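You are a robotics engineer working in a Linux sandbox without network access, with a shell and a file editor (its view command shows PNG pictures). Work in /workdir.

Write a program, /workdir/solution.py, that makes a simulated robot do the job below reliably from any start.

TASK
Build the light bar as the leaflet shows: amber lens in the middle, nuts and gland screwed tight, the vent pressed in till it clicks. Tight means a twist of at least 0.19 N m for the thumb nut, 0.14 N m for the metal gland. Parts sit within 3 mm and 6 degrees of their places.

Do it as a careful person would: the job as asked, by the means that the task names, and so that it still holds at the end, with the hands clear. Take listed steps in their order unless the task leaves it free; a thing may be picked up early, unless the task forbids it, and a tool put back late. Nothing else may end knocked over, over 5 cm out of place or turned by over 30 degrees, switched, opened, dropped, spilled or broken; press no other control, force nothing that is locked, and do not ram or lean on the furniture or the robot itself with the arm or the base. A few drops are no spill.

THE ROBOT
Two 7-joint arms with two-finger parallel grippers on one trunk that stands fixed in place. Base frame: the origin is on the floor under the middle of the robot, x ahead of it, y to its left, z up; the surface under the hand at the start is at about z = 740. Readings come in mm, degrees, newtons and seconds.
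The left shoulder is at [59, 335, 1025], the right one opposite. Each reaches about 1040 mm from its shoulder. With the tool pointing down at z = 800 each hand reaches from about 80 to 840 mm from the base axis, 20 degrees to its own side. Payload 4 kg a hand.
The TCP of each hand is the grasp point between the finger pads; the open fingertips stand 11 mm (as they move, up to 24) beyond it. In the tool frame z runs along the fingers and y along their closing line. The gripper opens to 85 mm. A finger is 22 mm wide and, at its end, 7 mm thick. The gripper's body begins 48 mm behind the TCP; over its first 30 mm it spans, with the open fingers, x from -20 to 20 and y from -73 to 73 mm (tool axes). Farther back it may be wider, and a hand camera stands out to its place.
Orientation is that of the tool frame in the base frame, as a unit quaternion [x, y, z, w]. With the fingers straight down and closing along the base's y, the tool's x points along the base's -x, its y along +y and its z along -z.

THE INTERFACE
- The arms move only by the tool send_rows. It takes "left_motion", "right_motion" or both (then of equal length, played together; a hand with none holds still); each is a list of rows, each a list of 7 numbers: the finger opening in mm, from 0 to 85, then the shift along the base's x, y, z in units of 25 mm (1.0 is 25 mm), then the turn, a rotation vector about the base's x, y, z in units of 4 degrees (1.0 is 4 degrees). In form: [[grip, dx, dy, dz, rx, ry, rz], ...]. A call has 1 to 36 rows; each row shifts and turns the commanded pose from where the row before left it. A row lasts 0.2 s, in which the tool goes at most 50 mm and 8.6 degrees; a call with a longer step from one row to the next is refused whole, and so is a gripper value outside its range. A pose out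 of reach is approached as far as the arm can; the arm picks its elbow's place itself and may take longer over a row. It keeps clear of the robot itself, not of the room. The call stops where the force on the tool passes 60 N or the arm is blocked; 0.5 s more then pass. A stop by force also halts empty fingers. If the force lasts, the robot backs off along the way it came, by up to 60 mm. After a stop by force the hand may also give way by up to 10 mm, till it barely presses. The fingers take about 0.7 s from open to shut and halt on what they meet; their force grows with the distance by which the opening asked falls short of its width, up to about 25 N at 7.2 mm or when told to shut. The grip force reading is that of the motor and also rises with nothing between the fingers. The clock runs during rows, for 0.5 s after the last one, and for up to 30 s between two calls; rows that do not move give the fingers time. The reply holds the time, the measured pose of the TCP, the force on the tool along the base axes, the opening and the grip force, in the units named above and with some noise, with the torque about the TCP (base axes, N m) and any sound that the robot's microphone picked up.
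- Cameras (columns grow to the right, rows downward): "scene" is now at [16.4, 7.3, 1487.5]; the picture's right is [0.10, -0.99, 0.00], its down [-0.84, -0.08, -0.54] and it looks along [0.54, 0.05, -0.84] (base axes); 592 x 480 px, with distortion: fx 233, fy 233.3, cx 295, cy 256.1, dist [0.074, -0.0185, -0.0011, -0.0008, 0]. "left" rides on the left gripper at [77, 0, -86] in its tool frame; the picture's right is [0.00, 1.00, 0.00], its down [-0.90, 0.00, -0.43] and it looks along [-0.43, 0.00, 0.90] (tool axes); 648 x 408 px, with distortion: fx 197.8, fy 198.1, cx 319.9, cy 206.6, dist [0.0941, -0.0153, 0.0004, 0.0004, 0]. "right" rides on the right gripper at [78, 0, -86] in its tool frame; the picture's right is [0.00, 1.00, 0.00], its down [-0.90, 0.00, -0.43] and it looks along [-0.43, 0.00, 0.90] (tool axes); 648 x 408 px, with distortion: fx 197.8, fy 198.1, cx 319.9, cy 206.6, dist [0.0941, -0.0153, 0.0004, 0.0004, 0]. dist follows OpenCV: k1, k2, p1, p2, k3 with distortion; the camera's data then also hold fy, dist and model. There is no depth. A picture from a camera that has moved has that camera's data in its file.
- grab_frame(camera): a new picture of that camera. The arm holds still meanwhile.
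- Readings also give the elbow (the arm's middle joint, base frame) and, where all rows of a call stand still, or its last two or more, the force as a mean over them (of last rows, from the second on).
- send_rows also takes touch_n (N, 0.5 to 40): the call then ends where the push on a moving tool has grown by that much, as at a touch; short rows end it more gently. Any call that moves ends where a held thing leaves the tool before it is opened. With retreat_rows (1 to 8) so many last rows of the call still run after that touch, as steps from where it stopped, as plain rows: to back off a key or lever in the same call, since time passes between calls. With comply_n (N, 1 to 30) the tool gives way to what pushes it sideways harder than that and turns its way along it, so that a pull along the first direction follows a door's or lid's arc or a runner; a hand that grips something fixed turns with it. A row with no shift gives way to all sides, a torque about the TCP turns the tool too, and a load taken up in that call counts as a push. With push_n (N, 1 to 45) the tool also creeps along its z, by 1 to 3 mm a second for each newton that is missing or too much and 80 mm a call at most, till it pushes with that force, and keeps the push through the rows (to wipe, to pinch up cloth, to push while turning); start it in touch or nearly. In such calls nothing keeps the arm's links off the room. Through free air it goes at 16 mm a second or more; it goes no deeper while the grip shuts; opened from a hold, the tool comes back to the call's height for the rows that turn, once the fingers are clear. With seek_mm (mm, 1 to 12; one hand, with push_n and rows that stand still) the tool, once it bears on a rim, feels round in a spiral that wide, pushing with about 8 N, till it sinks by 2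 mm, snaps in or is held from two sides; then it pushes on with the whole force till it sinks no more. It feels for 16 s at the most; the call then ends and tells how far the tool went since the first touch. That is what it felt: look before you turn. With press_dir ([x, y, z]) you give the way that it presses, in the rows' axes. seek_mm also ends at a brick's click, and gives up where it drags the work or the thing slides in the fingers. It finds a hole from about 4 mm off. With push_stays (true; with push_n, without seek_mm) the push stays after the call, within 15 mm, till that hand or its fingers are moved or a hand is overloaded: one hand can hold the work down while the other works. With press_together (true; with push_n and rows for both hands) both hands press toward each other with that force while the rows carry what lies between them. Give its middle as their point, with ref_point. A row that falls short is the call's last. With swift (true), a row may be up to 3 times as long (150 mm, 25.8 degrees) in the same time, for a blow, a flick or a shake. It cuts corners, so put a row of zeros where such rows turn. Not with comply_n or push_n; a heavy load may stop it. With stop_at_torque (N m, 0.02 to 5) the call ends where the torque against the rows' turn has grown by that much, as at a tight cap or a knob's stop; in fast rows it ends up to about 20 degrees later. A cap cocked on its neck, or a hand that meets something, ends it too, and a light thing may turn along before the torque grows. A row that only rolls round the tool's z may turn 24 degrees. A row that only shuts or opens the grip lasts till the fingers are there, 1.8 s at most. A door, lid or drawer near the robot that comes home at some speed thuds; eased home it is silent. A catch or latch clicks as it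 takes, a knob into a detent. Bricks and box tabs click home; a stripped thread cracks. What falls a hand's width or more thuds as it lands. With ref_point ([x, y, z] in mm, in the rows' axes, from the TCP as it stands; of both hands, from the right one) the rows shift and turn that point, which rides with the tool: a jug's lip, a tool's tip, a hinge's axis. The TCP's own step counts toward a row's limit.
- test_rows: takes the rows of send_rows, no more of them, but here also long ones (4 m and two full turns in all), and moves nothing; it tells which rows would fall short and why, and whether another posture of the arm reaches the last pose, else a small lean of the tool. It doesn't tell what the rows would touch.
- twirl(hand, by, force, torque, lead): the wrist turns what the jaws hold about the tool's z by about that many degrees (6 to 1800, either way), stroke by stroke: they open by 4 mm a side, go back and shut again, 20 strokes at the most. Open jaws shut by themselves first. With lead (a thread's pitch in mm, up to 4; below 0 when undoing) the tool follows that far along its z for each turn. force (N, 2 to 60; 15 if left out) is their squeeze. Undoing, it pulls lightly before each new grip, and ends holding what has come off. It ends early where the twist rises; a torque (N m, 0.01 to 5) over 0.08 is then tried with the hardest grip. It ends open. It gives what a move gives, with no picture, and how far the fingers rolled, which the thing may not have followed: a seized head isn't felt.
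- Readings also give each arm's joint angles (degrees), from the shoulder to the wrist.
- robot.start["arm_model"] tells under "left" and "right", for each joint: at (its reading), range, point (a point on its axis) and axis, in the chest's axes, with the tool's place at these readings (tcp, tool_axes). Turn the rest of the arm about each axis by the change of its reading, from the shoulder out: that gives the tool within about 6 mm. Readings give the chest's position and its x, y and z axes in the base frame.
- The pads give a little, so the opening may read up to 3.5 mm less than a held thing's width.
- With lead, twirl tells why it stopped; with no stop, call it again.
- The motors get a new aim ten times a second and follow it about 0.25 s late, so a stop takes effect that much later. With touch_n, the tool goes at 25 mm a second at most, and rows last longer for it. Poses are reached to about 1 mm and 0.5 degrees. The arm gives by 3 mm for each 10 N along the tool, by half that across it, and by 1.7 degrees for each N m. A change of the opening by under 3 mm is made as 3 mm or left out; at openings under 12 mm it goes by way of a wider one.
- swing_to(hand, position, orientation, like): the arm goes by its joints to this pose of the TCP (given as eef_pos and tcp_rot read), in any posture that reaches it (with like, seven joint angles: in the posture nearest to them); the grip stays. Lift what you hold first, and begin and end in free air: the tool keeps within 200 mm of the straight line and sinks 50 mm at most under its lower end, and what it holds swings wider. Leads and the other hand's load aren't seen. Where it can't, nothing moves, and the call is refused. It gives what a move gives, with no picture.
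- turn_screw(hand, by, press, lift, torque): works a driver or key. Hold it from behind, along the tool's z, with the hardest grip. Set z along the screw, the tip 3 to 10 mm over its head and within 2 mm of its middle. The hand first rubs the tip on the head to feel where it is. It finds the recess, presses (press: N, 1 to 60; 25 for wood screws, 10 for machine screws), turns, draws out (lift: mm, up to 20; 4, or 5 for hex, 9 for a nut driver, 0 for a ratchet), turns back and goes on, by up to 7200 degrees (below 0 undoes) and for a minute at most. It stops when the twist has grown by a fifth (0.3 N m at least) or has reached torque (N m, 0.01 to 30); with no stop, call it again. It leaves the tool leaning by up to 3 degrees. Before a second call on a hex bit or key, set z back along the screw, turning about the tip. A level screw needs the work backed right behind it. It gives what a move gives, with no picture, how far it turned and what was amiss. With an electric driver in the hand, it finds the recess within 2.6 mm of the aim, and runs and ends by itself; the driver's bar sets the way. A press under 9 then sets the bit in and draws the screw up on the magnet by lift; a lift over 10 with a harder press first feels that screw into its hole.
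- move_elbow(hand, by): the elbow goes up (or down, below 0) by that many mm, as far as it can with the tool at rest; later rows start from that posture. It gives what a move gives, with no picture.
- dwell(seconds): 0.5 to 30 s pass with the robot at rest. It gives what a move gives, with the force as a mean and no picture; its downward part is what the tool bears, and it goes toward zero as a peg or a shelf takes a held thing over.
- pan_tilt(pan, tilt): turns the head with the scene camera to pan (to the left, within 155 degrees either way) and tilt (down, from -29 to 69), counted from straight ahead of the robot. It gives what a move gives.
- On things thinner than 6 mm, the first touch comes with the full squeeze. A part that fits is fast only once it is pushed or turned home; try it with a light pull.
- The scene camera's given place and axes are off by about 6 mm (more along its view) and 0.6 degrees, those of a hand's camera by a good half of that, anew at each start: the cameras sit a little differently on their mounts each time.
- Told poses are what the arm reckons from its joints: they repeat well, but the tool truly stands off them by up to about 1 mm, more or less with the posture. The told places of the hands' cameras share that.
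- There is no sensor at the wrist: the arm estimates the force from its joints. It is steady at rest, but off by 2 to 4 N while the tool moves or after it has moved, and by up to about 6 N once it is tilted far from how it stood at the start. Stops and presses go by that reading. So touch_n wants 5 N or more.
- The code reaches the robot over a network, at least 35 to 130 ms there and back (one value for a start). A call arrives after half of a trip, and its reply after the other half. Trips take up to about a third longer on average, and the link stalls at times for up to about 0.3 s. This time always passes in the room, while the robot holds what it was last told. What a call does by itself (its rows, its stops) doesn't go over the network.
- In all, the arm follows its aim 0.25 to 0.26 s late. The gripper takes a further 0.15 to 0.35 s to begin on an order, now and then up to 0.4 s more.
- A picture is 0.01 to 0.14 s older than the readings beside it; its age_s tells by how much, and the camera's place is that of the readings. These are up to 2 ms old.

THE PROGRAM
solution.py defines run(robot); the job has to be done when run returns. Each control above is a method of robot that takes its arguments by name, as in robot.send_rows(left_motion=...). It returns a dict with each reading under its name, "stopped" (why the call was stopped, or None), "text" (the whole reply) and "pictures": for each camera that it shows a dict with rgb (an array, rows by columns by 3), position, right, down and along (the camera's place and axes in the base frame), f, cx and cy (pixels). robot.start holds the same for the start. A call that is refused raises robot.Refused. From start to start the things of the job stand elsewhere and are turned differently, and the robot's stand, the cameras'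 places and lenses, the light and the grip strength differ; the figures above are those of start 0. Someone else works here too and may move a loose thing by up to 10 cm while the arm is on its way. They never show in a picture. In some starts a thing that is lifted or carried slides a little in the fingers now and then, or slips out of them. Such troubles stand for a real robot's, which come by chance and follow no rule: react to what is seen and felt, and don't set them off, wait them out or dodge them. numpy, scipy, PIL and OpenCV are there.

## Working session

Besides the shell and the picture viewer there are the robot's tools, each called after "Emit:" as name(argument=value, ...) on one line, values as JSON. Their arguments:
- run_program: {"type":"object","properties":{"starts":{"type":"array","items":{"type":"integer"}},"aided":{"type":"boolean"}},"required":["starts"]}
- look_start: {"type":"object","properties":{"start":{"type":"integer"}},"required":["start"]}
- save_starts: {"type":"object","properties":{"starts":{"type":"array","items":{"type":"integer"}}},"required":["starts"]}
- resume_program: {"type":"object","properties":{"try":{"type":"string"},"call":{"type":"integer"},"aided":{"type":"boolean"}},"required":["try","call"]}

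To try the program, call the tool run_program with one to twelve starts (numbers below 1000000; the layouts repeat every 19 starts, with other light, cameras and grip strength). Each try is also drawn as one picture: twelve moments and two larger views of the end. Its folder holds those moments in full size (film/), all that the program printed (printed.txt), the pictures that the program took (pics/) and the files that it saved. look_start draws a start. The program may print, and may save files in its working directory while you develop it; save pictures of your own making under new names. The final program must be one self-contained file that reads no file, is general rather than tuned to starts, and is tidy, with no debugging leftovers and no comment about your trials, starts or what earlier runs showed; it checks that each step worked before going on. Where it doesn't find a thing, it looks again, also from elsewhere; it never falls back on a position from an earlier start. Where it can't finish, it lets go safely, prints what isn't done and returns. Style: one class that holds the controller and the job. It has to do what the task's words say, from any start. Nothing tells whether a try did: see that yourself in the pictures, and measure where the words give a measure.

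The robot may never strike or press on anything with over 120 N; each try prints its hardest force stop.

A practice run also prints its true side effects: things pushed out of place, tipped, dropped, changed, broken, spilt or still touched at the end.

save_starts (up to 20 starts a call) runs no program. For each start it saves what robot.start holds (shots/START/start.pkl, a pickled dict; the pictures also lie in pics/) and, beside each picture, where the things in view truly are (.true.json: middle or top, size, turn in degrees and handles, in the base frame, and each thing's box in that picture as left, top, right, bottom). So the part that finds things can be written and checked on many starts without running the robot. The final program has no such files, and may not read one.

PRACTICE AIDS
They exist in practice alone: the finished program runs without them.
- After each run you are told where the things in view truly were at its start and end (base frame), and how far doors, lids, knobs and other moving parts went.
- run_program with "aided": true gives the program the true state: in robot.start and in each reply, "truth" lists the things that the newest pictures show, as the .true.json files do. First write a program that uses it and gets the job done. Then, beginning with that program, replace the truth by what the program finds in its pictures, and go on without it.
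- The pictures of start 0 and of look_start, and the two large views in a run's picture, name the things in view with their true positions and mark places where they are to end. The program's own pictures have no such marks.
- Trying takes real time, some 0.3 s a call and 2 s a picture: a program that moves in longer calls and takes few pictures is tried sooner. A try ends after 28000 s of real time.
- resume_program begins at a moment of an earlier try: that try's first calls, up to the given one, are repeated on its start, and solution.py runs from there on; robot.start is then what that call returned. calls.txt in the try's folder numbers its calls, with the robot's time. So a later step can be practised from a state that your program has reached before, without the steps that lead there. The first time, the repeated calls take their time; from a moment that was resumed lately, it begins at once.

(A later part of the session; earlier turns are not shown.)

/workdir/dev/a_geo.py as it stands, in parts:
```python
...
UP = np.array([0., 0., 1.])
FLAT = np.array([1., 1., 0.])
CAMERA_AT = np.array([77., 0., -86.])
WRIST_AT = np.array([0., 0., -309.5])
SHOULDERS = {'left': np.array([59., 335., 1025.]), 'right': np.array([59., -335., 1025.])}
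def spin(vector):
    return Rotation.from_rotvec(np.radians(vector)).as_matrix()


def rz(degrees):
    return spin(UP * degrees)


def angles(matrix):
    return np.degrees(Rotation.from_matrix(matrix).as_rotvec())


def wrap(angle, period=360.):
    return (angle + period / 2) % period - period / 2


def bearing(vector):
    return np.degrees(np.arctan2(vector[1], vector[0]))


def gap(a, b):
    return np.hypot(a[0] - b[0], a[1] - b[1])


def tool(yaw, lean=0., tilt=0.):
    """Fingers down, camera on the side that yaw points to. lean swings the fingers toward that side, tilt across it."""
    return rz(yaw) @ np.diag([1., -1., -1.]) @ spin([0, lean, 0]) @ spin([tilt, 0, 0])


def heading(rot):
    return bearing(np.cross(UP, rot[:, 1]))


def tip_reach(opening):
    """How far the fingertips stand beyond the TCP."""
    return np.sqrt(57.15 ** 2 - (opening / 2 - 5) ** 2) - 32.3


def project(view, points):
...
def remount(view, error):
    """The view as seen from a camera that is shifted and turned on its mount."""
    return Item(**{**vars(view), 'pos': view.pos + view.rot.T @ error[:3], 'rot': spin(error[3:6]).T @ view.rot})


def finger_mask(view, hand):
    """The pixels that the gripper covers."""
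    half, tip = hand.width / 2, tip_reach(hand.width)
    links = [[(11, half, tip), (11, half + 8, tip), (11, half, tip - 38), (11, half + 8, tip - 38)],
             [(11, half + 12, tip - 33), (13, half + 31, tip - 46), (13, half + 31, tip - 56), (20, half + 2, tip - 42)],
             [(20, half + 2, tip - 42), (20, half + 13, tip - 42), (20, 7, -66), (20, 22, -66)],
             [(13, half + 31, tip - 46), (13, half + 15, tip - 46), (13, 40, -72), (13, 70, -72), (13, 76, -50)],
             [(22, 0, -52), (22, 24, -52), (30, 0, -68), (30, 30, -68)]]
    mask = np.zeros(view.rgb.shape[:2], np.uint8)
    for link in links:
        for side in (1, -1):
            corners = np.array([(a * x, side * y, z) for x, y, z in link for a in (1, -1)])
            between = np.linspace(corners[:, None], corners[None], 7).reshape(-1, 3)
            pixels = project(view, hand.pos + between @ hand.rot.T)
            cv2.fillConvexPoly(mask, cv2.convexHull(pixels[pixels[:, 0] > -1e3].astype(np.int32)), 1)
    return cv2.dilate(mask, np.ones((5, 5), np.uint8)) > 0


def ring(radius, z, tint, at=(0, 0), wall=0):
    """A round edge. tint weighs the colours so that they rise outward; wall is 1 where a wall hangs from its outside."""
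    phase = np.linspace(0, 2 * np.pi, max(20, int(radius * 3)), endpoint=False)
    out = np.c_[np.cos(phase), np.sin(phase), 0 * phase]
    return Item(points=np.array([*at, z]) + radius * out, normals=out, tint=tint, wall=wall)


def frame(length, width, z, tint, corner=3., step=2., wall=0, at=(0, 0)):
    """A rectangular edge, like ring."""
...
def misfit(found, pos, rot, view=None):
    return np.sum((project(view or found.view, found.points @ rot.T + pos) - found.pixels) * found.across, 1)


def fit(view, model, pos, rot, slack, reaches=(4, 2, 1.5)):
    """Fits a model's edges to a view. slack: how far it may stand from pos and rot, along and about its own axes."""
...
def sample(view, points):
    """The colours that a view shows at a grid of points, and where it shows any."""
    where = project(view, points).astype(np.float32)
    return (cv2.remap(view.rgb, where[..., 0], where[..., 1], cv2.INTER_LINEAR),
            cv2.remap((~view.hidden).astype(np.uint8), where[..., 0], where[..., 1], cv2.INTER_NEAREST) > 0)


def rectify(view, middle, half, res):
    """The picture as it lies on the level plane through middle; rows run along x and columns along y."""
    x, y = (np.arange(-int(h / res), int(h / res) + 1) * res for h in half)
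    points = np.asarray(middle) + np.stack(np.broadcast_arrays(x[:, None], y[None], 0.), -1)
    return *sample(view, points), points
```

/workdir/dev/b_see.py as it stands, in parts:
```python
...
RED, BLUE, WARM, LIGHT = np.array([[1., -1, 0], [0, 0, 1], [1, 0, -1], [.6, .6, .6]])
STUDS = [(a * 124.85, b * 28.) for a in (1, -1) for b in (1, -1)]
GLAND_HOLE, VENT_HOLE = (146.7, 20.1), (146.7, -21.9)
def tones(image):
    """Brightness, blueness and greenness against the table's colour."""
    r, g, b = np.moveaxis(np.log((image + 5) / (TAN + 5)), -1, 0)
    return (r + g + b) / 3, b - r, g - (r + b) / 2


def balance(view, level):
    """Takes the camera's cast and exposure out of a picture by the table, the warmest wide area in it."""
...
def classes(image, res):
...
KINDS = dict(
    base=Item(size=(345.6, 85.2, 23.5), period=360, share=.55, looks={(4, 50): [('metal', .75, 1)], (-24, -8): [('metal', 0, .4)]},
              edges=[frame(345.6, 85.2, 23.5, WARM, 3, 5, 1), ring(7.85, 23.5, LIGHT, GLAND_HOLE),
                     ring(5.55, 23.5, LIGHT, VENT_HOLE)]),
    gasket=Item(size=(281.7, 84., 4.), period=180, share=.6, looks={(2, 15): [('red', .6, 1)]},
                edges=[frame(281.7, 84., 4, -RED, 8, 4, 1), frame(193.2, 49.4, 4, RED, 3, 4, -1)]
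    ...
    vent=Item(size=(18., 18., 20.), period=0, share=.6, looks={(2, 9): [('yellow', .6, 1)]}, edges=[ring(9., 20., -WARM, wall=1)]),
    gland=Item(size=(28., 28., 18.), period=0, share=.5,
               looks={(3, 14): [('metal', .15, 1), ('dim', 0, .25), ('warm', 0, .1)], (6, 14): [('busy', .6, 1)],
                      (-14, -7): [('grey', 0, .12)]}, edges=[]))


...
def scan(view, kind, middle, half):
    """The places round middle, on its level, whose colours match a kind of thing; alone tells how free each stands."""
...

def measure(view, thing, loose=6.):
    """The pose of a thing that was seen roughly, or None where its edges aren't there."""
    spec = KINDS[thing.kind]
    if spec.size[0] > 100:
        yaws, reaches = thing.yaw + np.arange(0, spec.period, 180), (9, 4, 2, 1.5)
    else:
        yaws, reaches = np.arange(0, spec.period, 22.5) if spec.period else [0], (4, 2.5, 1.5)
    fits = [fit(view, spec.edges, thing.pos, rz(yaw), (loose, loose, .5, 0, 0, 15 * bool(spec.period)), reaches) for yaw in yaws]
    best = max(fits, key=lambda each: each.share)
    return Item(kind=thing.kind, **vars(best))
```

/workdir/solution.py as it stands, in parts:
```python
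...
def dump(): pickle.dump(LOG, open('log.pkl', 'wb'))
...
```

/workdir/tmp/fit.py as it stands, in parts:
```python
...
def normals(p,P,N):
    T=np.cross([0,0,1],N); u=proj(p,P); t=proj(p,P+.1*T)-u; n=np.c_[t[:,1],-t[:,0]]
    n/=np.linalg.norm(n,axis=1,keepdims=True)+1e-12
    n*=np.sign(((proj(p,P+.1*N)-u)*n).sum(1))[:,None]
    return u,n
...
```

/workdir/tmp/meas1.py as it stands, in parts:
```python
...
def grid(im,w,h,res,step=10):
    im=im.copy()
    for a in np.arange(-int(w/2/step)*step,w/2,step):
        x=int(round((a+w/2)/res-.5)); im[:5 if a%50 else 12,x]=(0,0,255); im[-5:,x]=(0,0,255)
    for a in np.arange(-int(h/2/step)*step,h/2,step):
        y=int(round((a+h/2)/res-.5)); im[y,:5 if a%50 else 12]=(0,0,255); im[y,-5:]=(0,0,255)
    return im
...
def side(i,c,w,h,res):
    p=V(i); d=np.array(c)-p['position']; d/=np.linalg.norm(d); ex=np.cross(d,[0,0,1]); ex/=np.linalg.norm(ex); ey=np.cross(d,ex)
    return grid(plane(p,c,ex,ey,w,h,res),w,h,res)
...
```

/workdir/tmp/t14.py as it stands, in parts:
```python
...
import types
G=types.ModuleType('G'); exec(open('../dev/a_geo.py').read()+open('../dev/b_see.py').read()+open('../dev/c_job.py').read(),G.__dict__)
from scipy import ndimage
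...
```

```bash
cd /workdir && cp -r dev /tmp/dev_bak && python3 - <<'E'
import re
a=open('dev/a_geo.py').read()
old=a[a.index('def finger_mask'):a.index('def ring(')]
new='''def blot(view, corners):
    """The pixels that a convex body covers."""
    mask = np.zeros(view.rgb.shape[:2], np.uint8)
    pixels = project(view, np.linspace(corners[:, None], corners[None], 13).reshape(-1, 3))
    cv2.fillConvexPoly(mask, cv2.convexHull(pixels[pixels[:, 0] > -1e3].astype(np.int32)), 1)
    return cv2.dilate(mask, np.ones((5, 5), np.uint8)) > 0


def finger_mask(view, hand):
    """The pixels that the gripper covers."""
    half, tip = hand.width / 2, tip_reach(hand.width)
    links = [[(11, half, tip), (11, half + 8, tip), (11, half, tip - 38), (11, half + 8, tip - 38)],
             [(11, half + 12, tip - 33), (13, half + 31, tip - 46), (13, half + 31, tip - 56), (20, half + 2, tip - 42)],
             [(20, half + 2, tip - 42), (20, half + 13, tip - 42), (20, 7, -66), (20, 22, -66)],
             [(13, half + 31, tip - 46), (13, half + 15, tip - 46), (13, 40, -72), (13, 70, -72), (13, 76, -50)],
             [(22, 0, -52), (22, 24, -52), (30, 0, -68), (30, 30, -68)]]
    bodies = [np.array([(a * x, side * y, z) for x, y, z in link for a in (1, -1)]) for link in links for side in (1, -1)]
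    return np.any([blot(view, hand.pos + corners @ hand.rot.T) for corners in bodies], 0)


'''
a=a.replace(old,new)
open('dev/a_geo.py','w').write(a)

b=open('dev/b_see.py').read()
b=b.replace('''    gland=Item(size=(28., 28., 18.), period=0, share=.5,
               looks={(3, 14): [('metal', .15, 1), ('dim', 0, .25), ('warm', 0, .1)], (6, 14): [('busy', .6, 1)],
                      (-14, -7): [('grey', 0, .12)]}, edges=[]))
''','''    gland=Item(size=(28., 28., 18.), period=0, share=.7, edges=[ring(4., 32., LIGHT)],
               looks={(3, 14): [('metal', .15, 1), ('dim', 0, .35), ('warm', 0, .1)], (6, 14): [('busy', .6, 1)],
                      (-14, -7): [('grey', 0, .12)]}))
KINDS['lying'] = Item(**{**vars(KINDS['gland']), 'period': 360})
# A gland on its side, x toward its dome: (weight, x from, x to, |y| from, |y| to) for brightness and for blueness.
LYING = ([(-1.3, -5.5, -3, 7, 12), (.65, -9.5, -6.5, 7, 12), (.65, -2, 2, 7, 12), (.5, 10, 14, 0, 7), (-.5, -15, -11, 0, 12)],
         [(4, -10, 12, 0, 6.5), (-2, -10, 12, 8, 12), (-1, 18, 21, 0, 7), (-1, -21, -18, 0, 7)])
''')
old=b[b.index('def measure('):]
new='''def measure_lying(view, middle):
    """The pose of a gland that lies on its side."""
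    image, _, points = rectify(view, middle + UP * 18, (30, 30), .6)
    channels = [np.float32(np.clip(tone, -.6, .4)) for tone in tones(image)[:2]]
    x, y = np.mgrid[-36:37, -36:37] * .6
    poses = []
    for yaw in np.arange(0, 360, 4.):
        c, s = np.cos(np.radians(yaw)), np.sin(np.radians(yaw))
        along, across, score = c * x + s * y, abs(c * y - s * x), 0
        for channel, boxes in zip(channels, LYING):
            for weight, start, end, inner, outer in boxes:
                box = np.float32((along >= start) & (along <= end) & (across >= inner) & (across <= outer))
                score = score + weight * cv2.filter2D(channel, -1, box / box.sum())
        peak = np.unravel_index(score.argmax(), score.shape)
        poses.append(Item(kind='lying', pos=points[peak] - UP * 18, yaw=yaw, share=score[peak]))
    return max(poses, key=lambda pose: pose.share)


def measure(view, thing, loose=6.):
    """The pose of a thing that was seen roughly; share tells how much of its edges is there."""
    spec = KINDS[thing.kind]
    if spec.size[0] > 100:
        yaws, reaches = thing.yaw + np.arange(0, spec.period, 180), (9, 4, 2, 1.5)
    else:
        yaws, reaches = thing.yaw + np.arange(0, 180 if spec.period == 180 else 1, 22.5), (4, 2.5, 1.5)
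    slack = (loose, loose, 8 if thing.kind == 'gasket' else .5, 0, 0, 15 * bool(spec.period))
    best = max((fit(view, spec.edges, thing.pos, rz(yaw), slack, reaches) for yaw in yaws), key=lambda each: each.share)
    if thing.kind not in ('gland', 'lying'):
        return Item(kind=thing.kind, **vars(best))
    bore = sample(view, best.pos + np.array([[(x, y, 32) for x in (-1.5, 0, 1.5)] for y in (-1.5, 0, 1.5)]))[0]
    if best.share > .85 and tones(bore)[0].max() < -.45:
        return Item(kind='gland', **vars(best))
    return measure_lying(view, thing.pos)
'''
b=b.replace(old,new)
open('dev/b_see.py','w').write(b)
E
cat > dev/c_job.py <<'E'


PLATE, RACK, TRAVEL, COVER = 23.5, 12., 130., -31.2
# How high above a thing's foot the fingertips take it, and how high it is.
TIPS = dict(driver=7., module=1.5, cup=15., flood=7., amber=7., gasket=-1., hood=22., nut=8., vent=11., gland=13., lying=2.)
TOPS = dict(base=24., gasket=16., hood=42.)
# A thread's pitch, the twist that it is tightened with, and the stroke that the fingers have room for.
THREADS = dict(nut=Item(pitch=1., twist=.28, stroke=70.), gland=Item(pitch=1.5, twist=.22, stroke=120.))
# Where the camera hangs to look over the table: x, y and the tool's yaw.
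OUTLOOKS = [(430, 130, 0), (430, 400, 0), (690, 330, 0), (690, -330, 0), (430, -400, 0), (430, -130, 0),
            (640, -30, 0), (560, -450, -50), (390, -220, 70), (390, 220, -70), (560, 480, 50), (760, 420, 30),
            (760, -420, -30)]
GROUND = np.stack(np.meshgrid(np.arange(200, 1100, 2.), np.arange(-800, 800, 2.), 0., indexing='ij'), -1)[:, :, 0]
NUDGES = [(0, 0), (1.3, 0), (-1.3, 0), (0, 1.3), (0, -1.3), (2.6, 0), (-2.6, 0), (1.5, 1.5), (-1.5, -1.5), (1.5, -1.5), (-1.5, 1.5)]


def seat(kind, x, y=0., z=0., rim=0., yaw=0.):
    """A place on the base: z above its plate, rim how much higher the part first meets it, yaw that of the tool."""
    return Item(kind=kind, at=np.array([x, y, PLATE + z]), rim=rim, yaw=yaw, hand=None)


def leaflet():
    lamps = (-57.1, -9.9, 37.3)
    return ([seat('driver', -104.3, rim=9)] + [seat('module', x, rim=9) for x in lamps]
            + [seat('cup', x, z=2, rim=7.5) for x in lamps]
            + [seat(kind, x, z=22, rim=5) for kind, x in zip(('flood', 'amber', 'flood'), lamps)]
            + [seat('gasket', COVER, rim=14.6), seat('hood', COVER, z=4, rim=10.6)]
            + [seat('nut', COVER + x, y, 14.2, yaw=20 * np.sign(x * y)) for x, y in np.array(STUDS)[[0, 3, 1, 2]]]
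            + [seat('gland', *GLAND_HOLE, z=-1, rim=1), seat('vent', *VENT_HOLE, z=-6.5, rim=6.5, yaw=90)])


def cells(grid, points):
    """What a map of the table holds at these points."""
    index = np.clip((points[..., :2] - GROUND[0, 0, :2]) / 2 + .5, 0, np.array(grid.shape) - 1).astype(int)
    return grid[index[..., 0], index[..., 1]]


def disc(size):
    return cv2.getStructuringElement(cv2.MORPH_ELLIPSE, (size, size))


def beyond(thing, points):
    """How far points lie outside the outline of a thing."""
    local = (points - thing.pos) @ rz(thing.yaw)
    length, width, _ = KINDS[thing.kind].size
    if KINDS[thing.kind].period:
        return np.maximum(abs(local[..., 0]) - length / 2, abs(local[..., 1]) - width / 2)
    return np.hypot(local[..., 0], local[..., 1]) - length / 2


def hull(opening):
    """Points on the underside of the hand, in the tool's frame."""
    half, tip = opening / 2, tip_reach(opening)
    return np.array([(x, side * (half + y), tip) for x in (-12, -6, 0, 6, 12) for y in (0, 4.5, 9) for side in (1, -1)]
                    + [(x, side * (half + y), tip - 40) for x in (-14, 14) for y in (20, 33) for side in (1, -1)]
                    + [(x, y, -62) for x in (50, 104) for y in (-25, 25)]
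                    + [(x, y, z) for x, y in ((-45, 0), (-30, 35), (-30, -35)) for z in (-85, -130, -190)])


def strain(hand, pos, rot):
    """How awkward a pose is for an arm; infinite where it is out of reach."""
    arm = pos + rot @ WRIST_AT - hand.shoulder
    length, twist = np.linalg.norm(arm), abs(wrap(heading(rot) - bearing(arm)))
    return max(0, length - 680, 340 - length) / 10 + twist / 60 if 295 < length < 722 and twist < 145 else np.inf


def clash(hand, maps, pos, rot, opening):
    """How badly a hand would run into what stands on the table."""
    points = pos + hull(opening) @ rot.T
    close, near = (cells(heights, points) - (points[:, 2] - hand.table - 3) for heights in maps)
    return 8. * np.sum(close > 3) + .5 * np.sum(near > 3)


def holding(thing, yaw, lean=0., tilt=0.):
    """A grasp: the tool's pose, and where the thing then sits in the tool's frame."""
    length, width, _ = KINDS[thing.kind].size
    if KINDS[thing.kind].period and abs(wrap(yaw - thing.yaw, 180)) > 45:
        width = length
    sag, level, rot = 11 * np.sin(np.radians(lean)), tool(yaw, lean), tool(yaw, lean, tilt)
    tips = UP * (TIPS[thing.kind] + abs(sag)) + rz(yaw)[:, 0] * sag
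    pose, foot = rz(thing.yaw if KINDS[thing.kind].period else yaw), np.zeros(3)
    if thing.kind == 'lying':
        tips = tips + pose[:, 0] * (8 if lean < 0 else 0)
        if lean < 0:
            pose, foot = pose @ spin([0, 90, 0]), UP * 12 - pose[:, 0] * 16
    load = Item(kind='gland' if foot.any() else thing.kind, width=width, rot=level.T @ pose,
                at=level.T @ (foot - tips) + UP * tip_reach(width))
    return Item(pos=thing.pos + tips - rot[:, 2] * tip_reach(width), rot=rot, load=load, opening=min(85, width + 14))


def setting(load, foot, yaw):
    """The tool's pose that stands a held thing on a spot."""
    rot = rz(yaw) @ load.rot.T
    return foot - rot @ load.at, rot


class Setback(Exception):
    """A step that didn't work and may be tried again."""


class LightBar:
    def __init__(self, robot):
        self.robot = robot
        self.hands = [Item(name=name, shoulder=at, mount=np.zeros(6), table=740., load=None, parked=False)
                      for name, at in SHOULDERS.items()]
        self.snapped = False
        self.read(robot.start)
        for hand in self.hands:
            self.resync(hand)
            hand.opening = 85.
        self.ground = np.zeros(GROUND.shape[:2], np.int8)
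        self.outlooks = itertools.cycle(OUTLOOKS)
        self.leads, self.long, self.todo = [], {}, leaflet()
        self.cover = None

    # Moving

    def read(self, reply):
        self.reply = reply
        self.snapped |= 'snap' in reply.get('text', '')
        for line in reply.get('text', '').split('\n'):  #dbg
            if line.startswith('heard'): print('   ', line)  #dbg
        for hand in self.hands:
            if hand.name + '_eef_pos' in reply:
                hand.pos = np.array(reply[hand.name + '_eef_pos'], float)
                hand.rot = Rotation.from_quat(reply[hand.name + '_tcp_rot']).as_matrix()
                hand.width, hand.force = reply[hand.name + '_grip_width'], reply[hand.name + '_force'][2]
                hand.roll = -np.sign(hand.shoulder[1]) * reply[hand.name + '_joint angles'][6]
        return reply

    def resync(self, hand):
        """Takes the pose that was reached as the commanded one; its yaw counts on past half a turn."""
        ahead = bearing(hand.pos + hand.rot @ WRIST_AT - hand.shoulder) + hand.roll
        hand.aim = (hand.pos, hand.rot, ahead + wrap(heading(hand.rot) - ahead))

    def rows(self, hand, poses, step, turn, trim=0.):
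        """Rows through the poses that keep the wrist from winding up; trim makes up for part of the last error."""
        pos, rot, yaw = hand.aim
        pos, rot, rows = pos + trim * (hand.pos - pos), spin(trim * angles(hand.rot @ rot.T)) @ rot, []
        for goal, goal_rot in poses:
            ahead = bearing(goal + goal_rot @ WRIST_AT - hand.shoulder)
            swing = wrap(heading(goal_rot) - yaw)
            if abs(yaw + swing - ahead) > 170:
                swing = ahead + wrap(heading(goal_rot) - ahead) - yaw
            rest = angles(rz(-swing) @ goal_rot @ rot.T)
            count = int(max(np.linalg.norm(goal - pos) / step, (abs(swing) + np.linalg.norm(rest)) / turn)) + 1
            stages = [rz(swing * k) @ spin(rest * k) for k in np.linspace(0, 1, count + 1)]
            rows += [[float(hand.opening), *((goal - pos) / count / 25).tolist(), *(angles(b @ a.T) / 4).tolist()]
                     for a, b in zip(stages, stages[1:])]
            pos, rot, yaw = goal, goal_rot, yaw + swing
        return rows, (pos, rot, yaw)

    def can_go(self, hand, *poses):
        rows, _ = self.rows(hand, poses, 400, 60)
        try:
            text = self.robot.test_rows(**{hand.name + '_motion': rows})['text']
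        except self.robot.Refused as why:
            print('   refused', why)  #dbg
            return False
        if 'fall short' in text: print('   no:', hand.name, poses[-1][0].round(), round(heading(poses[-1][1])), text[-150:])  #dbg
        return 'fall short' not in text

    def send(self, hand, rows, **guards):
        for first in range(0, len(rows), 36):
            stopped = self.read(self.robot.send_rows(**{hand.name + '_motion': rows[first:first + 36]}, **guards))['stopped']
            if stopped:
                self.resync(hand)
                raise Setback(f'the {hand.name} hand was stopped: {stopped}')

    def go(self, hand, *poses, step=40., trim=0., hold=0, **guards):
        if hand.parked:
            for other in self.hands:
                self.park(other)
            hand.parked = False
        rows, hand.aim = self.rows(hand, poses, step, 8., trim)
        self.send(hand, rows + [[float(hand.opening), 0, 0, 0, 0, 0, 0]] * hold, **guards)
        if np.linalg.norm(hand.pos - hand.aim[0]) > 12:
            print('   short', hand.pos, hand.aim[0])  #dbg
            self.resync(hand)
            raise Setback(f'the {hand.name} hand fell short')

    def grip(self, hand, opening):
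        hand.opening = opening
        self.send(hand, [[float(opening), 0, 0, 0, 0, 0, 0]])

    def above(self, hand, pos, rot, height):
        """The pose raised to a height, and drawn toward the shoulder where the arm needs that."""
        pos = pos * FLAT + UP * max(height, pos[2])
        arm = pos + rot @ WRIST_AT - hand.shoulder
        spare = np.sqrt(724 ** 2 - arm[2] ** 2) / np.linalg.norm(arm[:2])
        return pos - arm * FLAT * max(0, 1 - spare), rot

    def route(self, hand, pos, rot, start=None):
        """Up, across at a safe height, and down."""
        here, here_rot = start or hand.aim[:2]
        height = max(hand.table + TRAVEL, min(here[2], pos[2]))
        rise = [(here + UP * 25, here_rot)] if here[2] < height - 40 else []
        return rise + [self.above(hand, here, here_rot, height), self.above(hand, pos, rot, height), (pos, rot)]

    def park(self, hand):
        if not hand.parked:
            self.go(hand, *self.route(hand, np.array([380., np.sign(hand.shoulder[1]) * 540, 1000.]), tool(0)))
            hand.parked = True

    def sink(self, hand, pos, rot, start, rim=0., push=5.):
        """Lowers the tool toward a pose in small steps till it bears; returns how far above the pose that is."""
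        self.go(hand, (pos + UP * start, rot), trim=1, hold=2)
        free = hand.force
        for height in np.arange(start - 1.5, -6 - push / 2, -1.5):
            self.go(hand, (pos + UP * height, rot), trim=.5 if height > rim and hand.force - free < 2.5 else 0, hold=2)
            if hand.force - free > push:
                return hand.pos[2] - pos[2]
        return -np.inf

    # Seeing

    def look(self, hand):
        picture = self.read(self.robot.grab_frame(camera=hand.name))['pictures'][hand.name]
        u, _, vt = np.linalg.svd(np.array([picture['right'], picture['down'], picture['along']]))
        view = remount(Item(rgb=picture['rgb'].astype(np.float32), pos=np.array(picture['position']), rot=u @ vt,
                            **{key: picture[key] for key in ('f', 'fy', 'cx', 'cy', 'dist')}), hand.mount)
        view.hidden = view.fingers = finger_mask(view, hand)
        if hand.load:
            length, width, top = KINDS[hand.load.kind].size
            box = np.array(list(itertools.product((-length / 2 - 4, length / 2 + 4), (-width / 2 - 4, width / 2 + 4),
                                                  (0, TOPS.get(hand.load.kind, top + 12)))))
            view.hidden = view.fingers | blot(view, hand.pos + (hand.load.at + box @ hand.load.rot.T) @ hand.rot.T)
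        self.keep(hand, view, picture['rgb'])  #dbg
        balance(view, hand.table)
        return view

    def peer(self, hand, spot, height, yaw=None, leans=(15, 25, 35, 45, 0)):
        """A picture from straight above a spot, or None if that is out of reach; it also renews the map of the table."""
        if yaw is None:
            yaw = bearing(spot - hand.shoulder)
        for turn, lean in itertools.product((0, 60, -60, 110, -110), [None] if hand.load else leans):
            rot = rz(yaw + turn - heading(hand.load.rot.T)) @ hand.load.rot.T if hand.load else tool(yaw + turn, lean)
            pos = spot * FLAT + UP * (hand.table + height) - rot @ CAMERA_AT
            if strain(hand, pos, rot) < np.inf and self.can_go(hand, *self.route(hand, pos, rot)):
                break
        else:
            return None
        path = self.route(hand, pos, rot)
        if not hand.load:
            if hand.opening < 85 and hand.pos[2] < hand.table + 100:
                self.go(hand, *path[:-2])
                path = path[-2:]
            hand.opening = 85.
        self.go(hand, *path, hold=2)
        view = self.look(hand)
        image, valid = sample(view, GROUND + UP * (hand.table + 4))
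        valid &= np.linalg.norm((GROUND - view.pos)[..., :2], axis=2) < 1.1 * height
        table = ndimage.median_filter(classes(image, 2.)['table'], 3)
        self.ground[valid] = np.where(table, 1, -1)[valid]
        return view

    def heights(self, thing=None):
        """Maps of how high things stand on the table, a close one and one with a margin, without the given thing."""
        taken = cv2.morphologyEx(np.uint8(self.ground < 1), cv2.MORPH_CLOSE, disc(5))
        wide = cv2.dilate(cv2.morphologyEx(taken, cv2.MORPH_OPEN, disc(27)), disc(11)) & taken
        base = self.long['base']
        heights = np.where((wide > 0) & (GROUND[..., 0] > base.pos[0] + 130), 300, 28 * taken).astype(np.float32)
        for name, other in self.long.items():
            depth = beyond(other, GROUND)
            heights[depth < 40] = np.minimum(heights[depth < 40], TOPS[name])
            heights[depth < 0] = TOPS[name]
        heights[beyond(Item(kind='hood', pos=base.pos + base.rot[:, 0] * COVER, yaw=base.yaw), GROUND) < 0] = 66
        if thing:
            heights[beyond(thing, GROUND) < dict(driver=13, gasket=25, hood=25).get(thing.kind, 6)] = 0
        return heights, cv2.dilate(heights, disc(7))

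    def nearest_hand(self, spot):
        return min(self.hands, key=lambda hand: gap(spot, hand.shoulder))

    def sight(self, hand, view, kind, middle, half):
        """The loose things of a kind that a picture shows."""
        finds = scan(view, kind, middle * FLAT + UP * (hand.table + RACK * (kind == 'gasket')), half)
        return [find for find in finds if all(beyond(thing, find.pos) > 0 for name, thing in self.long.items()
                                              if name in ('base', 'hood') and name != kind)]

    def survey(self):
        x, y, yaw = next(self.outlooks)
        spot = np.array([x, y, 0.])
        hand = self.nearest_hand(spot)
        view = self.peer(hand, spot, 330, yaw, (25, 10, 40))
        for kind in {'base', *(step.kind for step in self.todo)} if view else ():
            long = KINDS[kind].size[0] > 100
            for find in self.sight(hand, view, kind, spot, 420 if long else 300):
                twins = [lead for lead in self.leads if lead.kind == kind and gap(lead.pos, find.pos) < 25]
                self.leads = [lead for lead in self.leads if not any(lead is twin for twin in twins)]
                self.leads.append(max(twins + [find], key=lambda lead: lead.alone))
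                if kind == 'hood' and find.alone > .75:
                    self.long.setdefault(kind, find)

    def lead(self, kind):
        """Where a thing of a kind was seen; looks over the table from place after place till there is one."""
        for count in range(len(OUTLOOKS) + 1):
            least = .78 if count < 3 else .45 if count < 7 else 0
            fair = [i for i, lead in enumerate(self.leads) if lead.kind == kind and lead.alone > least]
            if fair:
                return self.leads.pop(max(fair, key=lambda i: self.leads[i].alone))
            self.survey()
        raise Setback(f'no {kind} in sight')

    def inspect(self, hand, lead):
        """Measures a thing from close above, and follows it if it has been moved."""
        long = KINDS[lead.kind].size[0] > 100
        for _ in range(3):
            view = self.peer(hand, lead.pos, 230 if long else 150 if lead.kind in ('gland', 'lying') else 175, 0 if long else None)
            finds = self.sight(hand, view, lead.kind, lead.pos, 260 if long else 130) if view else []
            things = [measure(view, find) for find in finds]
            print('   inspect', hand.name, lead.kind, lead.pos.round(), [(t.kind, t.pos.round(1), round(t.yaw, 1), round(t.share, 2)) for t in things])  #dbg
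            things = [thing for thing in things if thing.share > KINDS[thing.kind].share]
            if not things:
                break
            lead = min(things, key=lambda thing: gap(thing.pos, lead.pos))
            if gap(lead.pos, view.pos) < 20:
                if long:
                    self.long[lead.kind] = lead
                return lead
        raise Setback(f'the {lead.kind} is not where it was seen')

    def locate(self, hand, step):
        """Measures the base afresh from above a place on it; returns that place and the picture."""
        base, edges = self.long['base'], KINDS['base'].edges
        if self.cover:
            plate, outline, free = edges[0], KINDS[self.cover].edges[0], edges[0].points[:, 0] > 115
            edges = [Item(**{**vars(plate), 'points': plate.points[free], 'normals': plate.normals[free]}), *edges[1:],
                     Item(**{**vars(outline), 'points': outline.points + (COVER, 0, PLATE + 4 * (self.cover == 'hood'))})]
        view = self.peer(hand, base.pos + base.rot[:, 0] * step.at[0] * .7, 235, 0, (0, 15, 30))
        if not view:
            raise Setback('the base is out of reach')
        found = fit(view, edges, base.pos * FLAT + UP * hand.table, base.rot, (6, 6, .3, 0, 0, 3), (6, 3, 1.5))
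        print('   base', hand.name, found.pos.round(1), round(found.yaw, 2), round(found.share, 2), found.hits)  #dbg
        if found.share < .5:
            raise Setback('the base is not where it was')
        self.long['base'] = Item(kind='base', **vars(found))
        return found.pos + found.rot @ step.at, view

    def calibrate(self, hand):
        """Finds how the camera sits on its mount, and the table's height, from views all round the gasket."""
        gasket = self.long.get('gasket') or self.lead('gasket')
        hand.mount, fits = np.zeros(6), []
        for turn, height, lean in ((110, 260, 0), (110, 190, 20), (55, 190, -12), (0, 190, 0), (0, 270, 25),
                                   (-55, 190, -12), (-110, 190, 20), (-110, 260, 0)):
            view = self.peer(hand, gasket.pos, height, bearing(gasket.pos - hand.shoulder) + turn, [lean])
            if view:
                start = fits[-1] if fits else gasket
                fits.append(fit(view, KINDS['gasket'].edges, start.pos, rz(start.yaw), (20, 20, 10, 1, 1, 10), (14, 7, 3, 1.5)))

        def errors(x):
            return np.concatenate([misfit(edge, x[6:9], rz(x[9]), remount(edge.view, x)) + x[10]
                                   for each in fits for edge in each.found] + [x[:6] / [10, 10, 10, 1, 1, 1]])

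        good = len(fits) > 3 and min(each.share for each in fits) > .7
        if good:
            answer = least_squares(errors, np.r_[np.zeros(6), fits[0].pos, fits[0].yaw, 0], loss='cauchy', f_scale=.5)
            print('   calibrate', hand.name, answer.x.round(2), np.percentile(abs(answer.fun), [50, 90]).round(2))  #dbg
            good = np.percentile(abs(answer.fun), 90) < 1
        if not good:
            self.long.pop('gasket', None)
            raise Setback(f'the views of the {hand.name} camera do not agree')
        hand.mount, hand.table = answer.x[:6], answer.x[8] - RACK
        self.long['gasket'] = Item(kind='gasket', pos=answer.x[6:9], yaw=answer.x[9])

    # Planning

    def seating(self, hand, load, step):
        """The easier of the two yaws that a held part can be seated at, with the strain of it."""
        base = self.long['base']
        return min((strain(hand, *setting(load, base.pos + base.rot @ step.at, yaw)), yaw)
                   for yaw in base.yaw + step.yaw + np.array([0, 180]))

    def grasps(self, thing, step, first=None):
        """The ways to take a thing, best first; ready marks those that need no new grip for what comes next."""
        maps, spec, options = self.heights(thing), KINDS[thing.kind], []
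        yaws = thing.yaw + np.arange(0, 360, 15 if not spec.period else 90 if thing.kind in ('driver', 'module') else 180)
        leans = dict(gasket=[0], lying=[-30, 0, 15, 30]).get(thing.kind, [0, 15, 30, 45])
        tilts = [0, 6, -6, 12, -12] if thing.kind == 'hood' else [0]
        for hand, yaw, lean, tilt in itertools.product(self.hands, yaws, leans, tilts):
            grasp = holding(thing, yaw, lean, tilt)
            cost = strain(hand, grasp.pos, grasp.rot)
            if cost == np.inf or lean < 0 and yaw != thing.yaw:
                continue
            square = not spec.period or abs(wrap(yaw - thing.yaw, 180)) < 45
            upright = not tilt and lean <= (0 if step.kind in ('nut', 'gland', 'vent') else 15)
            after = self.seating(hand, grasp.load, step)[0] if square and upright else np.inf
            if thing.kind == 'lying':
                after = 0 if lean < 0 else np.inf
            grasp.hand, grasp.ready = hand, after < np.inf
            grasp.cost = (cost + min(after, 16) + clash(hand, maps, grasp.pos, grasp.rot, grasp.opening)
                          + abs(lean) * (.3 if grasp.ready else .1) + abs(tilt) + (hand is not first))
            options.append(grasp)
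        return sorted(options, key=lambda grasp: grasp.cost)

    def spare_spots(self, hand, step):
        """Free spots and yaws to put a held thing down at, from where it can be taken for what comes next."""
        load, maps, options = hand.load, self.heights(), []
        room = 2 * ndimage.distance_transform_edt(maps[0] == 0)
        length, width, _ = KINDS[load.kind].size
        spine = np.linspace(width - length, length - width, 7)[:, None] / 2
        for spot in GROUND[::12, ::12][room[::12, ::12] > width / 2 + 25] + UP * hand.table:
            for yaw in np.arange(0, 360, 30.):
                pos, rot = setting(load, spot, yaw)
                cost = strain(hand, pos, rot)
                space = cells(room, spot + spine * rz(yaw)[:, 0]).min() - width / 2
                if cost < np.inf and space > 25:
                    cost += gap(spot, hand.pos) / 150 + max(0, 60 - space) / 8
                    cost += min(max(0, gap(spot, other.shoulder) - 640, 360 - gap(spot, other.shoulder)) / 5
                                + 50 * (gap(self.long['base'].pos + self.long['base'].rot @ step.at, other.shoulder) > 710)
                                for other in self.hands)
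                    options.append((cost, spot, yaw))
        for _, spot, yaw in sorted(options, key=lambda option: option[0]):
            if clash(hand, maps, *setting(load, spot, yaw), load.width + 14) < 1:
                ways = self.grasps(Item(kind=load.kind, pos=spot, yaw=yaw), step, hand)
                if ways and ways[0].ready and self.can_go(hand, *self.route(hand, *setting(load, spot, yaw))):
                    return spot, yaw
        raise Setback(f'no room to put the {load.kind} down')

    # Handling

    def take(self, thing, grasp):
        hand, pos, rot, load = grasp.hand, grasp.pos, grasp.rot, grasp.load
        hand.opening = grasp.opening
        self.go(hand, *self.route(hand, pos - rot[:, 2] * 35, rot), hold=2)
        now = measure(self.look(hand), thing)
        print('   hover', (now.pos - thing.pos).round(1), round(now.yaw - thing.yaw, 1), round(now.share, 2))  #dbg
        if gap(now.pos, thing.pos) > 6 or now.share < KINDS[thing.kind].share / 2:
            self.leads.append(Item(**vars(thing), alone=2))
            raise Setback(f'the {thing.kind} has moved')
        if thing.kind == 'gasket':
            self.go(hand, (pos + UP * 12, rot), trim=1, hold=2)
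            self.go(hand, (pos + UP * 9, rot), trim=.7, hold=2)
            self.go(hand, (pos, rot), trim=.5, step=1.5, hold=1, touch_n=7)
        else:
            self.go(hand, (pos - rot[:, 2] * 3, rot), trim=1, hold=1, touch_n=9)
            self.go(hand, (pos, rot), trim=.7, hold=1)
        self.grip(hand, load.width - (16 if thing.kind in ('hood', 'gland', 'lying') else 10))
        load.at = load.at + rot.T @ (pos - hand.pos) * (1, 0, 1)
        print('   took', thing.kind, 'err', (rot.T @ (hand.pos - pos)).round(1), 'width', hand.width)  #dbg
        hand.load = load
        self.check_load(hand)
        self.look(hand)  #dbg
        self.leads = [lead for lead in self.leads if gap(lead.pos, thing.pos) > 25]
        self.long.pop(thing.kind, None)
        self.ground[beyond(thing, GROUND) < 6] = 0
        self.go(hand, (pos + UP * 25, rot), step=12, hold=1)
        self.check_load(hand)

    def check_load(self, hand):
        if not -6 < hand.width - hand.load.width < 3:
            raise Setback(f'the {hand.load.kind} is not between the fingers')

    def release(self, hand):
        width, hand.load = hand.width, None
        self.grip(hand, min(85, width + 9))
        self.resync(hand)
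        self.go(hand, (hand.pos - hand.rot[:, 2] * 30 + UP * 5, hand.rot), step=12)

    def set_aside(self, hand, step):
        """Puts the held thing down on free table; returns where."""
        spot, yaw = self.spare_spots(hand, step)
        pos, rot = setting(hand.load, spot, yaw)
        print('   aside', spot.round(), yaw, round(heading(rot)))  #dbg
        self.go(hand, *self.route(hand, pos + UP * 25, rot), hold=1)
        self.look(hand)  #dbg
        self.check_load(hand)
        height = self.sink(hand, pos, rot, 12)
        print('   set down at', round(height, 1))  #dbg
        lead = Item(kind=hand.load.kind, pos=spot, yaw=yaw, alone=2)
        self.release(hand)
        return lead

    def fetch(self, step):
        """Gets a part into a hand in the grip that it is seated with; returns that hand."""
        thing = self.lead(step.kind)
        hand = self.nearest_hand(thing.pos)
        for _ in range(8):
            thing = self.inspect(hand, thing)
            grasp = next((each for each in self.grasps(thing, step, hand)[:25]
                          if self.can_go(each.hand, *self.route(each.hand, each.pos, each.rot))), None)
            if not grasp:
                raise Setback(f'the {step.kind} is out of reach')
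            print('   grasp', grasp.hand.name, round(heading(grasp.rot)), 'z', grasp.rot[:, 2].round(2), grasp.ready, round(grasp.cost, 1))  #dbg
            if grasp.hand is hand:
                self.take(thing, grasp)
                if grasp.ready and thing.kind != 'lying':
                    return hand
                thing = self.set_aside(hand, step)
                hand = self.grasps(thing, step, hand)[0].hand
            else:
                hand = grasp.hand
        raise Setback(f'the {step.kind} could not be taken')

    def place(self, hand, step):
        """Seats the held part; where it rides on its pins or studs, it is lifted and tried a little to the side."""
        foot, _ = self.locate(hand, step)
        pos, rot = setting(hand.load, foot, self.seating(hand, hand.load, step)[1])
        self.go(hand, *self.route(hand, pos + UP * (step.rim + 14), rot), hold=1)
        self.look(hand)  #dbg
        self.check_load(hand)
        for nudge in NUDGES:
            height = self.sink(hand, pos + rot[:, :2] @ nudge * FLAT, rot, step.rim + 6, step.rim)
            print('   seat', nudge, round(height, 1), 'err', (hand.pos - pos).round(1), round(hand.force, 1))  #dbg
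            if -3 < height < 2:
                self.release(hand)
                return
            self.go(hand, (hand.aim[0] + UP * 9, rot))
        raise Setback(f'the {step.kind} does not go into its place')

    def confirm(self, step):
        """Looks whether the part sits in its place; returns that place."""
        foot, view = self.locate(step.hand, step)
        part = fit(view, KINDS[step.kind].edges, foot, self.long['base'].rot, (3, 3, 3, 0, 0, 3))
        print('   confirm', (part.pos - foot).round(1), round(part.yaw - self.long['base'].yaw, 1), round(part.share, 2))  #dbg
        return foot

    def screw(self, hand, step):
        """Turns a nut or the gland stroke by stroke till the twist has twice risen to what it is tightened with."""
        thread, stops = THREADS[step.kind], 0
        width = KINDS[step.kind].size[1]
        for _ in range(4):
            grasp = holding(Item(kind=step.kind, pos=self.confirm(step), yaw=0), 0)
            pos, rot = grasp.pos, tool(self.seating(hand, grasp.load, step)[1] + thread.stroke / 2)
            hand.opening = width + 11
            self.go(hand, *self.route(hand, pos + UP * 25, rot), hold=1)
            self.go(hand, (pos + UP * 3, rot), trim=1, hold=1, touch_n=9)
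            for _ in range(15):
                self.go(hand, (pos, rot), trim=.7)
                reply = self.read(self.robot.twirl(hand=hand.name, by=thread.stroke, force=30, torque=thread.twist, lead=thread.pitch))
                self.resync(hand)
                hand.opening = hand.width
                print('   twirl', round(reply['clock']), (hand.pos - pos).round(1), hand.width, [l for l in reply['text'].split('\n') if l.startswith(('fingers', 'strokes', 'stopped'))])  #dbg
                if hand.width < width:
                    step.hand = None
                    raise Setback(f'the {step.kind} is not on its thread')
                stops = stops + 1 if 'torque asked' in (reply['stopped'] or '') else 0
                if stops == 2:
                    self.go(hand, (hand.pos + UP * 30, hand.rot))
                    return
        raise Setback(f'the {step.kind} does not get tight')

    def press(self, hand, step):
        """Presses the vent home with the shut fingers till it clicks."""
        grasp = holding(Item(kind=step.kind, pos=self.confirm(step), yaw=0), 0)
        pos = grasp.pos + UP * (KINDS['vent'].size[2] - TIPS['vent'])
        rot = tool(self.seating(hand, grasp.load, step)[1])
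        hand.opening = 0.
        self.go(hand, *self.route(hand, pos + UP * 25, rot), hold=1)
        self.go(hand, (pos + UP * 9, rot), trim=1, hold=2)
        free = hand.force
        for height in np.arange(7.5, -25, -1.5):
            if self.snapped or hand.force - free > 50:
                break
            self.go(hand, (pos + UP * height, rot), hold=2)
            print('   press', height, (hand.pos - pos).round(1), round(hand.force - free, 1))  #dbg
        self.go(hand, (pos + UP * 30, rot))
        if not self.snapped:
            raise Setback('the vent has not clicked')

    # The job

    def prepare(self):
        for hand in self.hands:
            self.park(hand)
        for _ in range(6):
            self.survey()

    def find_base(self):
        lead = self.lead('base')
        self.inspect(self.nearest_hand(lead.pos), lead)

    def build(self, step):
        if not step.hand:
            hand = self.fetch(step)
            self.snapped = False
            self.place(hand, step)
            step.hand = hand
            if step.kind in ('gasket', 'hood'):
                self.cover = step.kind
        if step.kind in THREADS:
            self.screw(step.hand, step)
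        elif step.kind == 'vent':
            self.press(step.hand, step)
        self.confirm(step)

    def recover(self):
        """Leaves the hands empty and clear after a setback."""
        for hand in self.hands:
            if hand.load and hand.width > hand.load.width - 6:
                self.leads.append(self.set_aside(hand, self.todo[0]))
            elif hand.load:
                self.leads.append(Item(kind=hand.load.kind, pos=hand.pos * FLAT + UP * hand.table, yaw=0, alone=2))
                self.release(hand)

    def attempt(self, action, *args):
        for count in range(8):
            try:
                if count:
                    self.recover()
                action(*args)
                return True
            except (Setback, self.robot.Refused) as why:
                print('Setback:', why)
        return False

    def run(self):
        going = (self.attempt(self.prepare) and all(self.attempt(self.calibrate, hand) for hand in self.hands)
                 and self.attempt(self.find_base))
        while going and self.todo:
            print('STEP', self.todo[0].kind, self.todo[0].at[:2], round(self.reply['clock']))  #dbg
            going = self.attempt(self.build, self.todo[0])
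            if going:
                self.todo.pop(0)
        self.attempt(self.recover)
        for hand in self.hands:
            self.attempt(self.park, hand)
        print('Not done: ' + ', '.join(step.kind for step in self.todo) if self.todo else 'The light bar is built.')


def run(robot):
    LightBar(robot).run()
E
cat > dev/z_dbg.py <<'E'


import pickle, sys, traceback
np.set_printoptions(suppress=True, linewidth=200, precision=2, legacy='1.25')
LOG = []
def keep(self, hand, view, rgb):
    f = sys._getframe(2); tag = f.f_code.co_name
    if tag == 'peer': tag = f.f_back.f_code.co_name
    if tag == 'locate': tag += ':' + f.f_back.f_back.f_code.co_name
    if tag == 'take': tag += ':held' if hand.load else ':hover'
    print(f'   [{len(LOG)} {tag}]', end='')
    LOG.append(dict(tag=tag, kind=self.todo[0].kind if self.todo else '', step=self.todo[0].at if self.todo else None, cam=hand.name,
                    view={**vars(view), 'rgb': rgb, 'hidden': None, 'fingers': None},
                    hand={**vars(hand), 'load': hand.load and {k: v for k, v in vars(hand.load).items() if k != 'view'}}, clock=self.reply.get('clock'),
                    base=(lambda b: b and (b.pos, b.yaw))(self.long.get('base')), truth=self.reply.get('truth')))
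LightBar.keep = keep
def run(robot):
    try: LightBar(robot).run()
    except Exception: traceback.print_exc(file=sys.stdout)
    finally: pickle.dump(LOG, open('log.pkl', 'wb'))
E
cat > build.sh <<'E'
#!/bin/bash
cd /workdir
if [ "$1" = final ]; then cat dev/a_geo.py dev/b_see.py dev/c_job.py | grep -v '#dbg' > solution.py
else cat dev/a_geo.py dev/b_see.py dev/c_job.py dev/z_dbg.py > solution.py; fi
python3 -c "import ast;ast.parse(open('solution.py').read())" && wc -l solution.py
E
chmod +x build.sh; ./build.sh; python3 -m pyflakes solution.py 2>&1 | head; df -h /workdir | tail -1
```

```text
958 solution.py
python3.13: No module named pyflakes
/dev/vda        252G  3.0G   79G   4% /
```

```bash
cd /workdir && python3 - <<'E'
c=open('dev/c_job.py').read()
def rep(a,b,n=1):
    global c
    assert c.count(a)>=1,a
    c=c.replace(a,b)
rep('''# How high above a thing's foot the fingertips take it, and how high it is.
TIPS = dict(driver=7., module=1.5, cup=15., flood=7., amber=7., gasket=-1., hood=22., nut=8., vent=11., gland=13., lying=2.)
''','''# How high above a thing's foot the fingertips take it, how wide it is there if not as wide as all over, and its top.
TIPS = dict(driver=7., module=1.5, cup=15., flood=7., amber=7., gasket=-1., hood=22., nut=8., vent=11., gland=13., lying=2.)
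WAISTS = dict(hood=56., gland=26., lying=26.)
''')
rep('''    if KINDS[thing.kind].period and abs(wrap(yaw - thing.yaw, 180)) > 45:
        width = length
''','''    width = length if KINDS[thing.kind].period and abs(wrap(yaw - thing.yaw, 180)) > 45 else WAISTS.get(thing.kind, width)
''')
rep('''            self.leads.append(Item(**vars(thing), alone=2))
''','''            self.remember(thing.pos)
''')
rep('''        self.ground[beyond(thing, GROUND) < 6] = 0
''','')
rep('''        self.resync(hand)
        self.go(hand, (hand.pos - hand.rot[:, 2] * 30 + UP * 5, hand.rot), step=12)''','''        pos, rot, _ = hand.aim
        self.go(hand, (pos - rot[:, 2] * 30 + UP * 5, rot), step=12)''')
rep('spare_spots','spare_spot')
rep('''        """Free spots and yaws to put''','''        """A free spot and a yaw to put''')
rep('''        spot, yaw = self.spare_spot(hand, step)
''','''        spot, yaw = self.spare_spot(hand, step)
        self.peer(hand, spot, 235, heading(setting(hand.load, spot, yaw)[1]))
        spot, yaw = self.spare_spot(hand, step)
''')
rep("lead = Item(kind=hand.load.kind, pos=spot, yaw=yaw, alone=2)","thing = Item(kind=hand.load.kind, pos=spot, yaw=yaw)")
rep('''        self.release(hand)
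        return lead''','''        self.release(hand)
        return thing''')
rep("self.leads.append(self.set_aside(hand, self.todo[0]))","self.remember(self.set_aside(hand, self.todo[0]).pos)")
rep("self.leads.append(Item(kind=hand.load.kind, pos=hand.pos * FLAT + UP * hand.table, yaw=0, alone=2))","self.remember(hand.pos)")
rep('''    def lead(self, kind):''','''    def remember(self, spot, kind=None):
        """Notes the first place to look for the part that is next."""
        self.leads.append(Item(kind=kind or self.todo[0].kind, pos=spot, yaw=0., alone=2.))

    def lead(self, kind):''')
rep('''yaw=answer.x[9])
''','''yaw=answer.x[9])
        self.remember(answer.x[6:9], 'gasket')
''')
rep('''    def prepare(self):
        for hand in self.hands:
            self.park(hand)
        for _ in range(6):
            self.survey()

    def find_base(self):
''','''    def find_base(self):
        for _ in range(6):
            self.survey()
''')
rep('''        going = (self.attempt(self.prepare) and all(self.attempt(self.calibrate, hand) for hand in self.hands)
                 and self.attempt(self.find_base))''','''        going = (all(self.attempt(action, hand) for action in (self.park, self.calibrate) for hand in self.hands)
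                 and self.attempt(self.find_base))''')
rep("width = KINDS[step.kind].size[1]\n","width = WAISTS.get(step.kind, KINDS[step.kind].size[1])\n")
rep("self.grip(hand, load.width - (16 if thing.kind in ('hood', 'gland', 'lying') else 10))","self.grip(hand, load.width - (14 if thing.kind in WAISTS else 10))")
open('dev/c_job.py','w').write(c)
E
./build.sh
```

```text
960 solution.py
```

Emit:
run_program(starts=[0], aided=true)

```text
start 0: the program ran to its end; ended at 128 s after 81 calls; force stops 0; side effects: none; picture: runs/031_start0/film.png
truly, at the start (base frame, mm): finned lamp base middle [542.0, 15.0, 759.0], turned -92.0 degrees; potted driver middle [710.0, 231.0, 751.0], turned 23.0 degrees; led module middle [573.0, 434.0, 744.0], turned -170.0 degrees; reflector cup middle [637.0, 341.0, 752.0], turned -138.0 degrees; flood lens middle [558.0, 344.0, 749.0], turned -5.0 degrees; led module middle [475.0, 490.0, 744.0], turned 105.0 degrees; reflector cup middle [445.0, 236.0, 752.0], turned 176.0 degrees; amber lens middle [398.0, 379.0, 749.0], turned -50.0 degrees; led module middle [360.0, 303.0, 744.0], turned -23.0 degrees; reflector cup middle [636.0, 168.0, 752.0], turned -6.0 degrees; flood lens middle [642.0, 231.0, 749.0], turned 12.0 degrees; lamp gasket middle [411.0, -29.0, 754.0], turned -84.0 degrees; lamp hood middle [686.0, -15.0, 761.0], turned -90.0 degrees; thumb nut middle [618.0, -224.0, 749.0], turned -94.0 degrees; thumb nut middle [717.0, -226.0, 749.0], turned -122.0 degrees; thumb nut middle [317.0, -128.0, 749.0], turned 158.0 degrees
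truly, at the end (base frame, mm): finned lamp base middle [542.0, 15.0, 759.0], turned -92.0 degrees; potted driver middle [710.0, 231.0, 751.0], turned 23.0 degrees; led module middle [573.0, 434.0, 744.0], turned -170.0 degrees; reflector cup middle [637.0, 341.0, 752.0], turned -138.0 degrees; flood lens middle [558.0, 344.0, 749.0], turned -5.0 degrees; led module middle [475.0, 490.0, 744.0], turned 105.0 degrees; reflector cup middle [445.0, 236.0, 752.0], turned 176.0 degrees; amber lens middle [398.0, 379.0, 749.0], turned -50.0 degrees; led module middle [360.0, 303.0, 744.0], turned -23.0 degrees; reflector cup middle [636.0, 168.0, 752.0], turned -6.0 degrees; flood lens middle [642.0, 231.0, 749.0], turned 12.0 degrees; lamp gasket middle [411.0, -29.0, 754.0], turned -84.0 degrees; lamp hood middle [686.0, -15.0, 761.0], turned -90.0 degrees; thumb nut middle [618.0, -224.0, 749.0], turned -94.0 degrees; thumb nut middle [717.0, -226.0, 749.0], turned -122.0 degrees; thumb nut middle [317.0, -128.0, 749.0], turned 158.0 degrees
   [0 survey]   [1 calibrate]   [2 calibrate]   [3 calibrate]   [4 calibrate]   [5 calibrate]   [6 calibrate]   [7 calibrate]   [8 calibrate]   calibrate left [  2.8    0.16  -1.66  -0.26   0.34   0.1  410.75 -30.04 751.42  95.94  -0.05] [0.11 0.3 ]
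   no: right [478. -67. 914.] 151 .0 mm and 3.0 degrees; no clear posture reaches the last pose from here; it does with the tool turned by [7.0, 13.0, 0.0] degrees about the base axes)
   [9 calibrate]   [10 calibrate]   [11 calibrate]   [12 calibrate]   [13 calibrate]   [14 calibrate]   [15 calibrate]   [16 calibrate]   calibrate right [ -0.57   5.42   1.81   0.11   0.01  -0.1  409.91 -28.05 751.09  95.95  -0.06] [0.19 0.5 ]
   [17 survey]   [18 survey]   [19 survey]   [20 survey]   [21 survey]   [22 survey]   [23 inspect]   inspect right base [539. -31. 739.] [('base', array([540. ,  14.8, 739.4]), -91.6, 0.79)]
   [24 inspect]   inspect right base [540.  15. 739.] [('base', array([540. ,  14.8, 739.7]), -91.5, 0.79)]
Traceback (most recent call last):
  File "solution.py", line 958, in run
    try: LightBar(robot).run()
         ~~~~~~~~~~~~~~~~~~~^^
  File "solution.py", line 929, in run
    print('STEP', self.todo[0].kind, self.todo[0].at[:2], round(self.reply['clock']))  #dbg
                                                                ~~~~~~~~~~^^^^^^^^^
KeyError: 'clock'
```

```bash
cd /workdir && python3 - <<'E'
c=open('dev/c_job.py').read()
c=c.replace("round(self.reply['clock'])","round(self.clock)").replace("round(reply['clock'])","round(self.clock)")
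c=c.replace("        self.reply = reply\n","        self.reply, self.clock = reply, reply.get('clock', getattr(self, 'clock', 0))  #dbg\n")
open('dev/c_job.py','w').write(c)
z=open('dev/z_dbg.py').read().replace("self.reply.get('clock')","self.clock")
open('dev/z_dbg.py','w').write(z)
E
./build.sh
```

```text
960 solution.py
```

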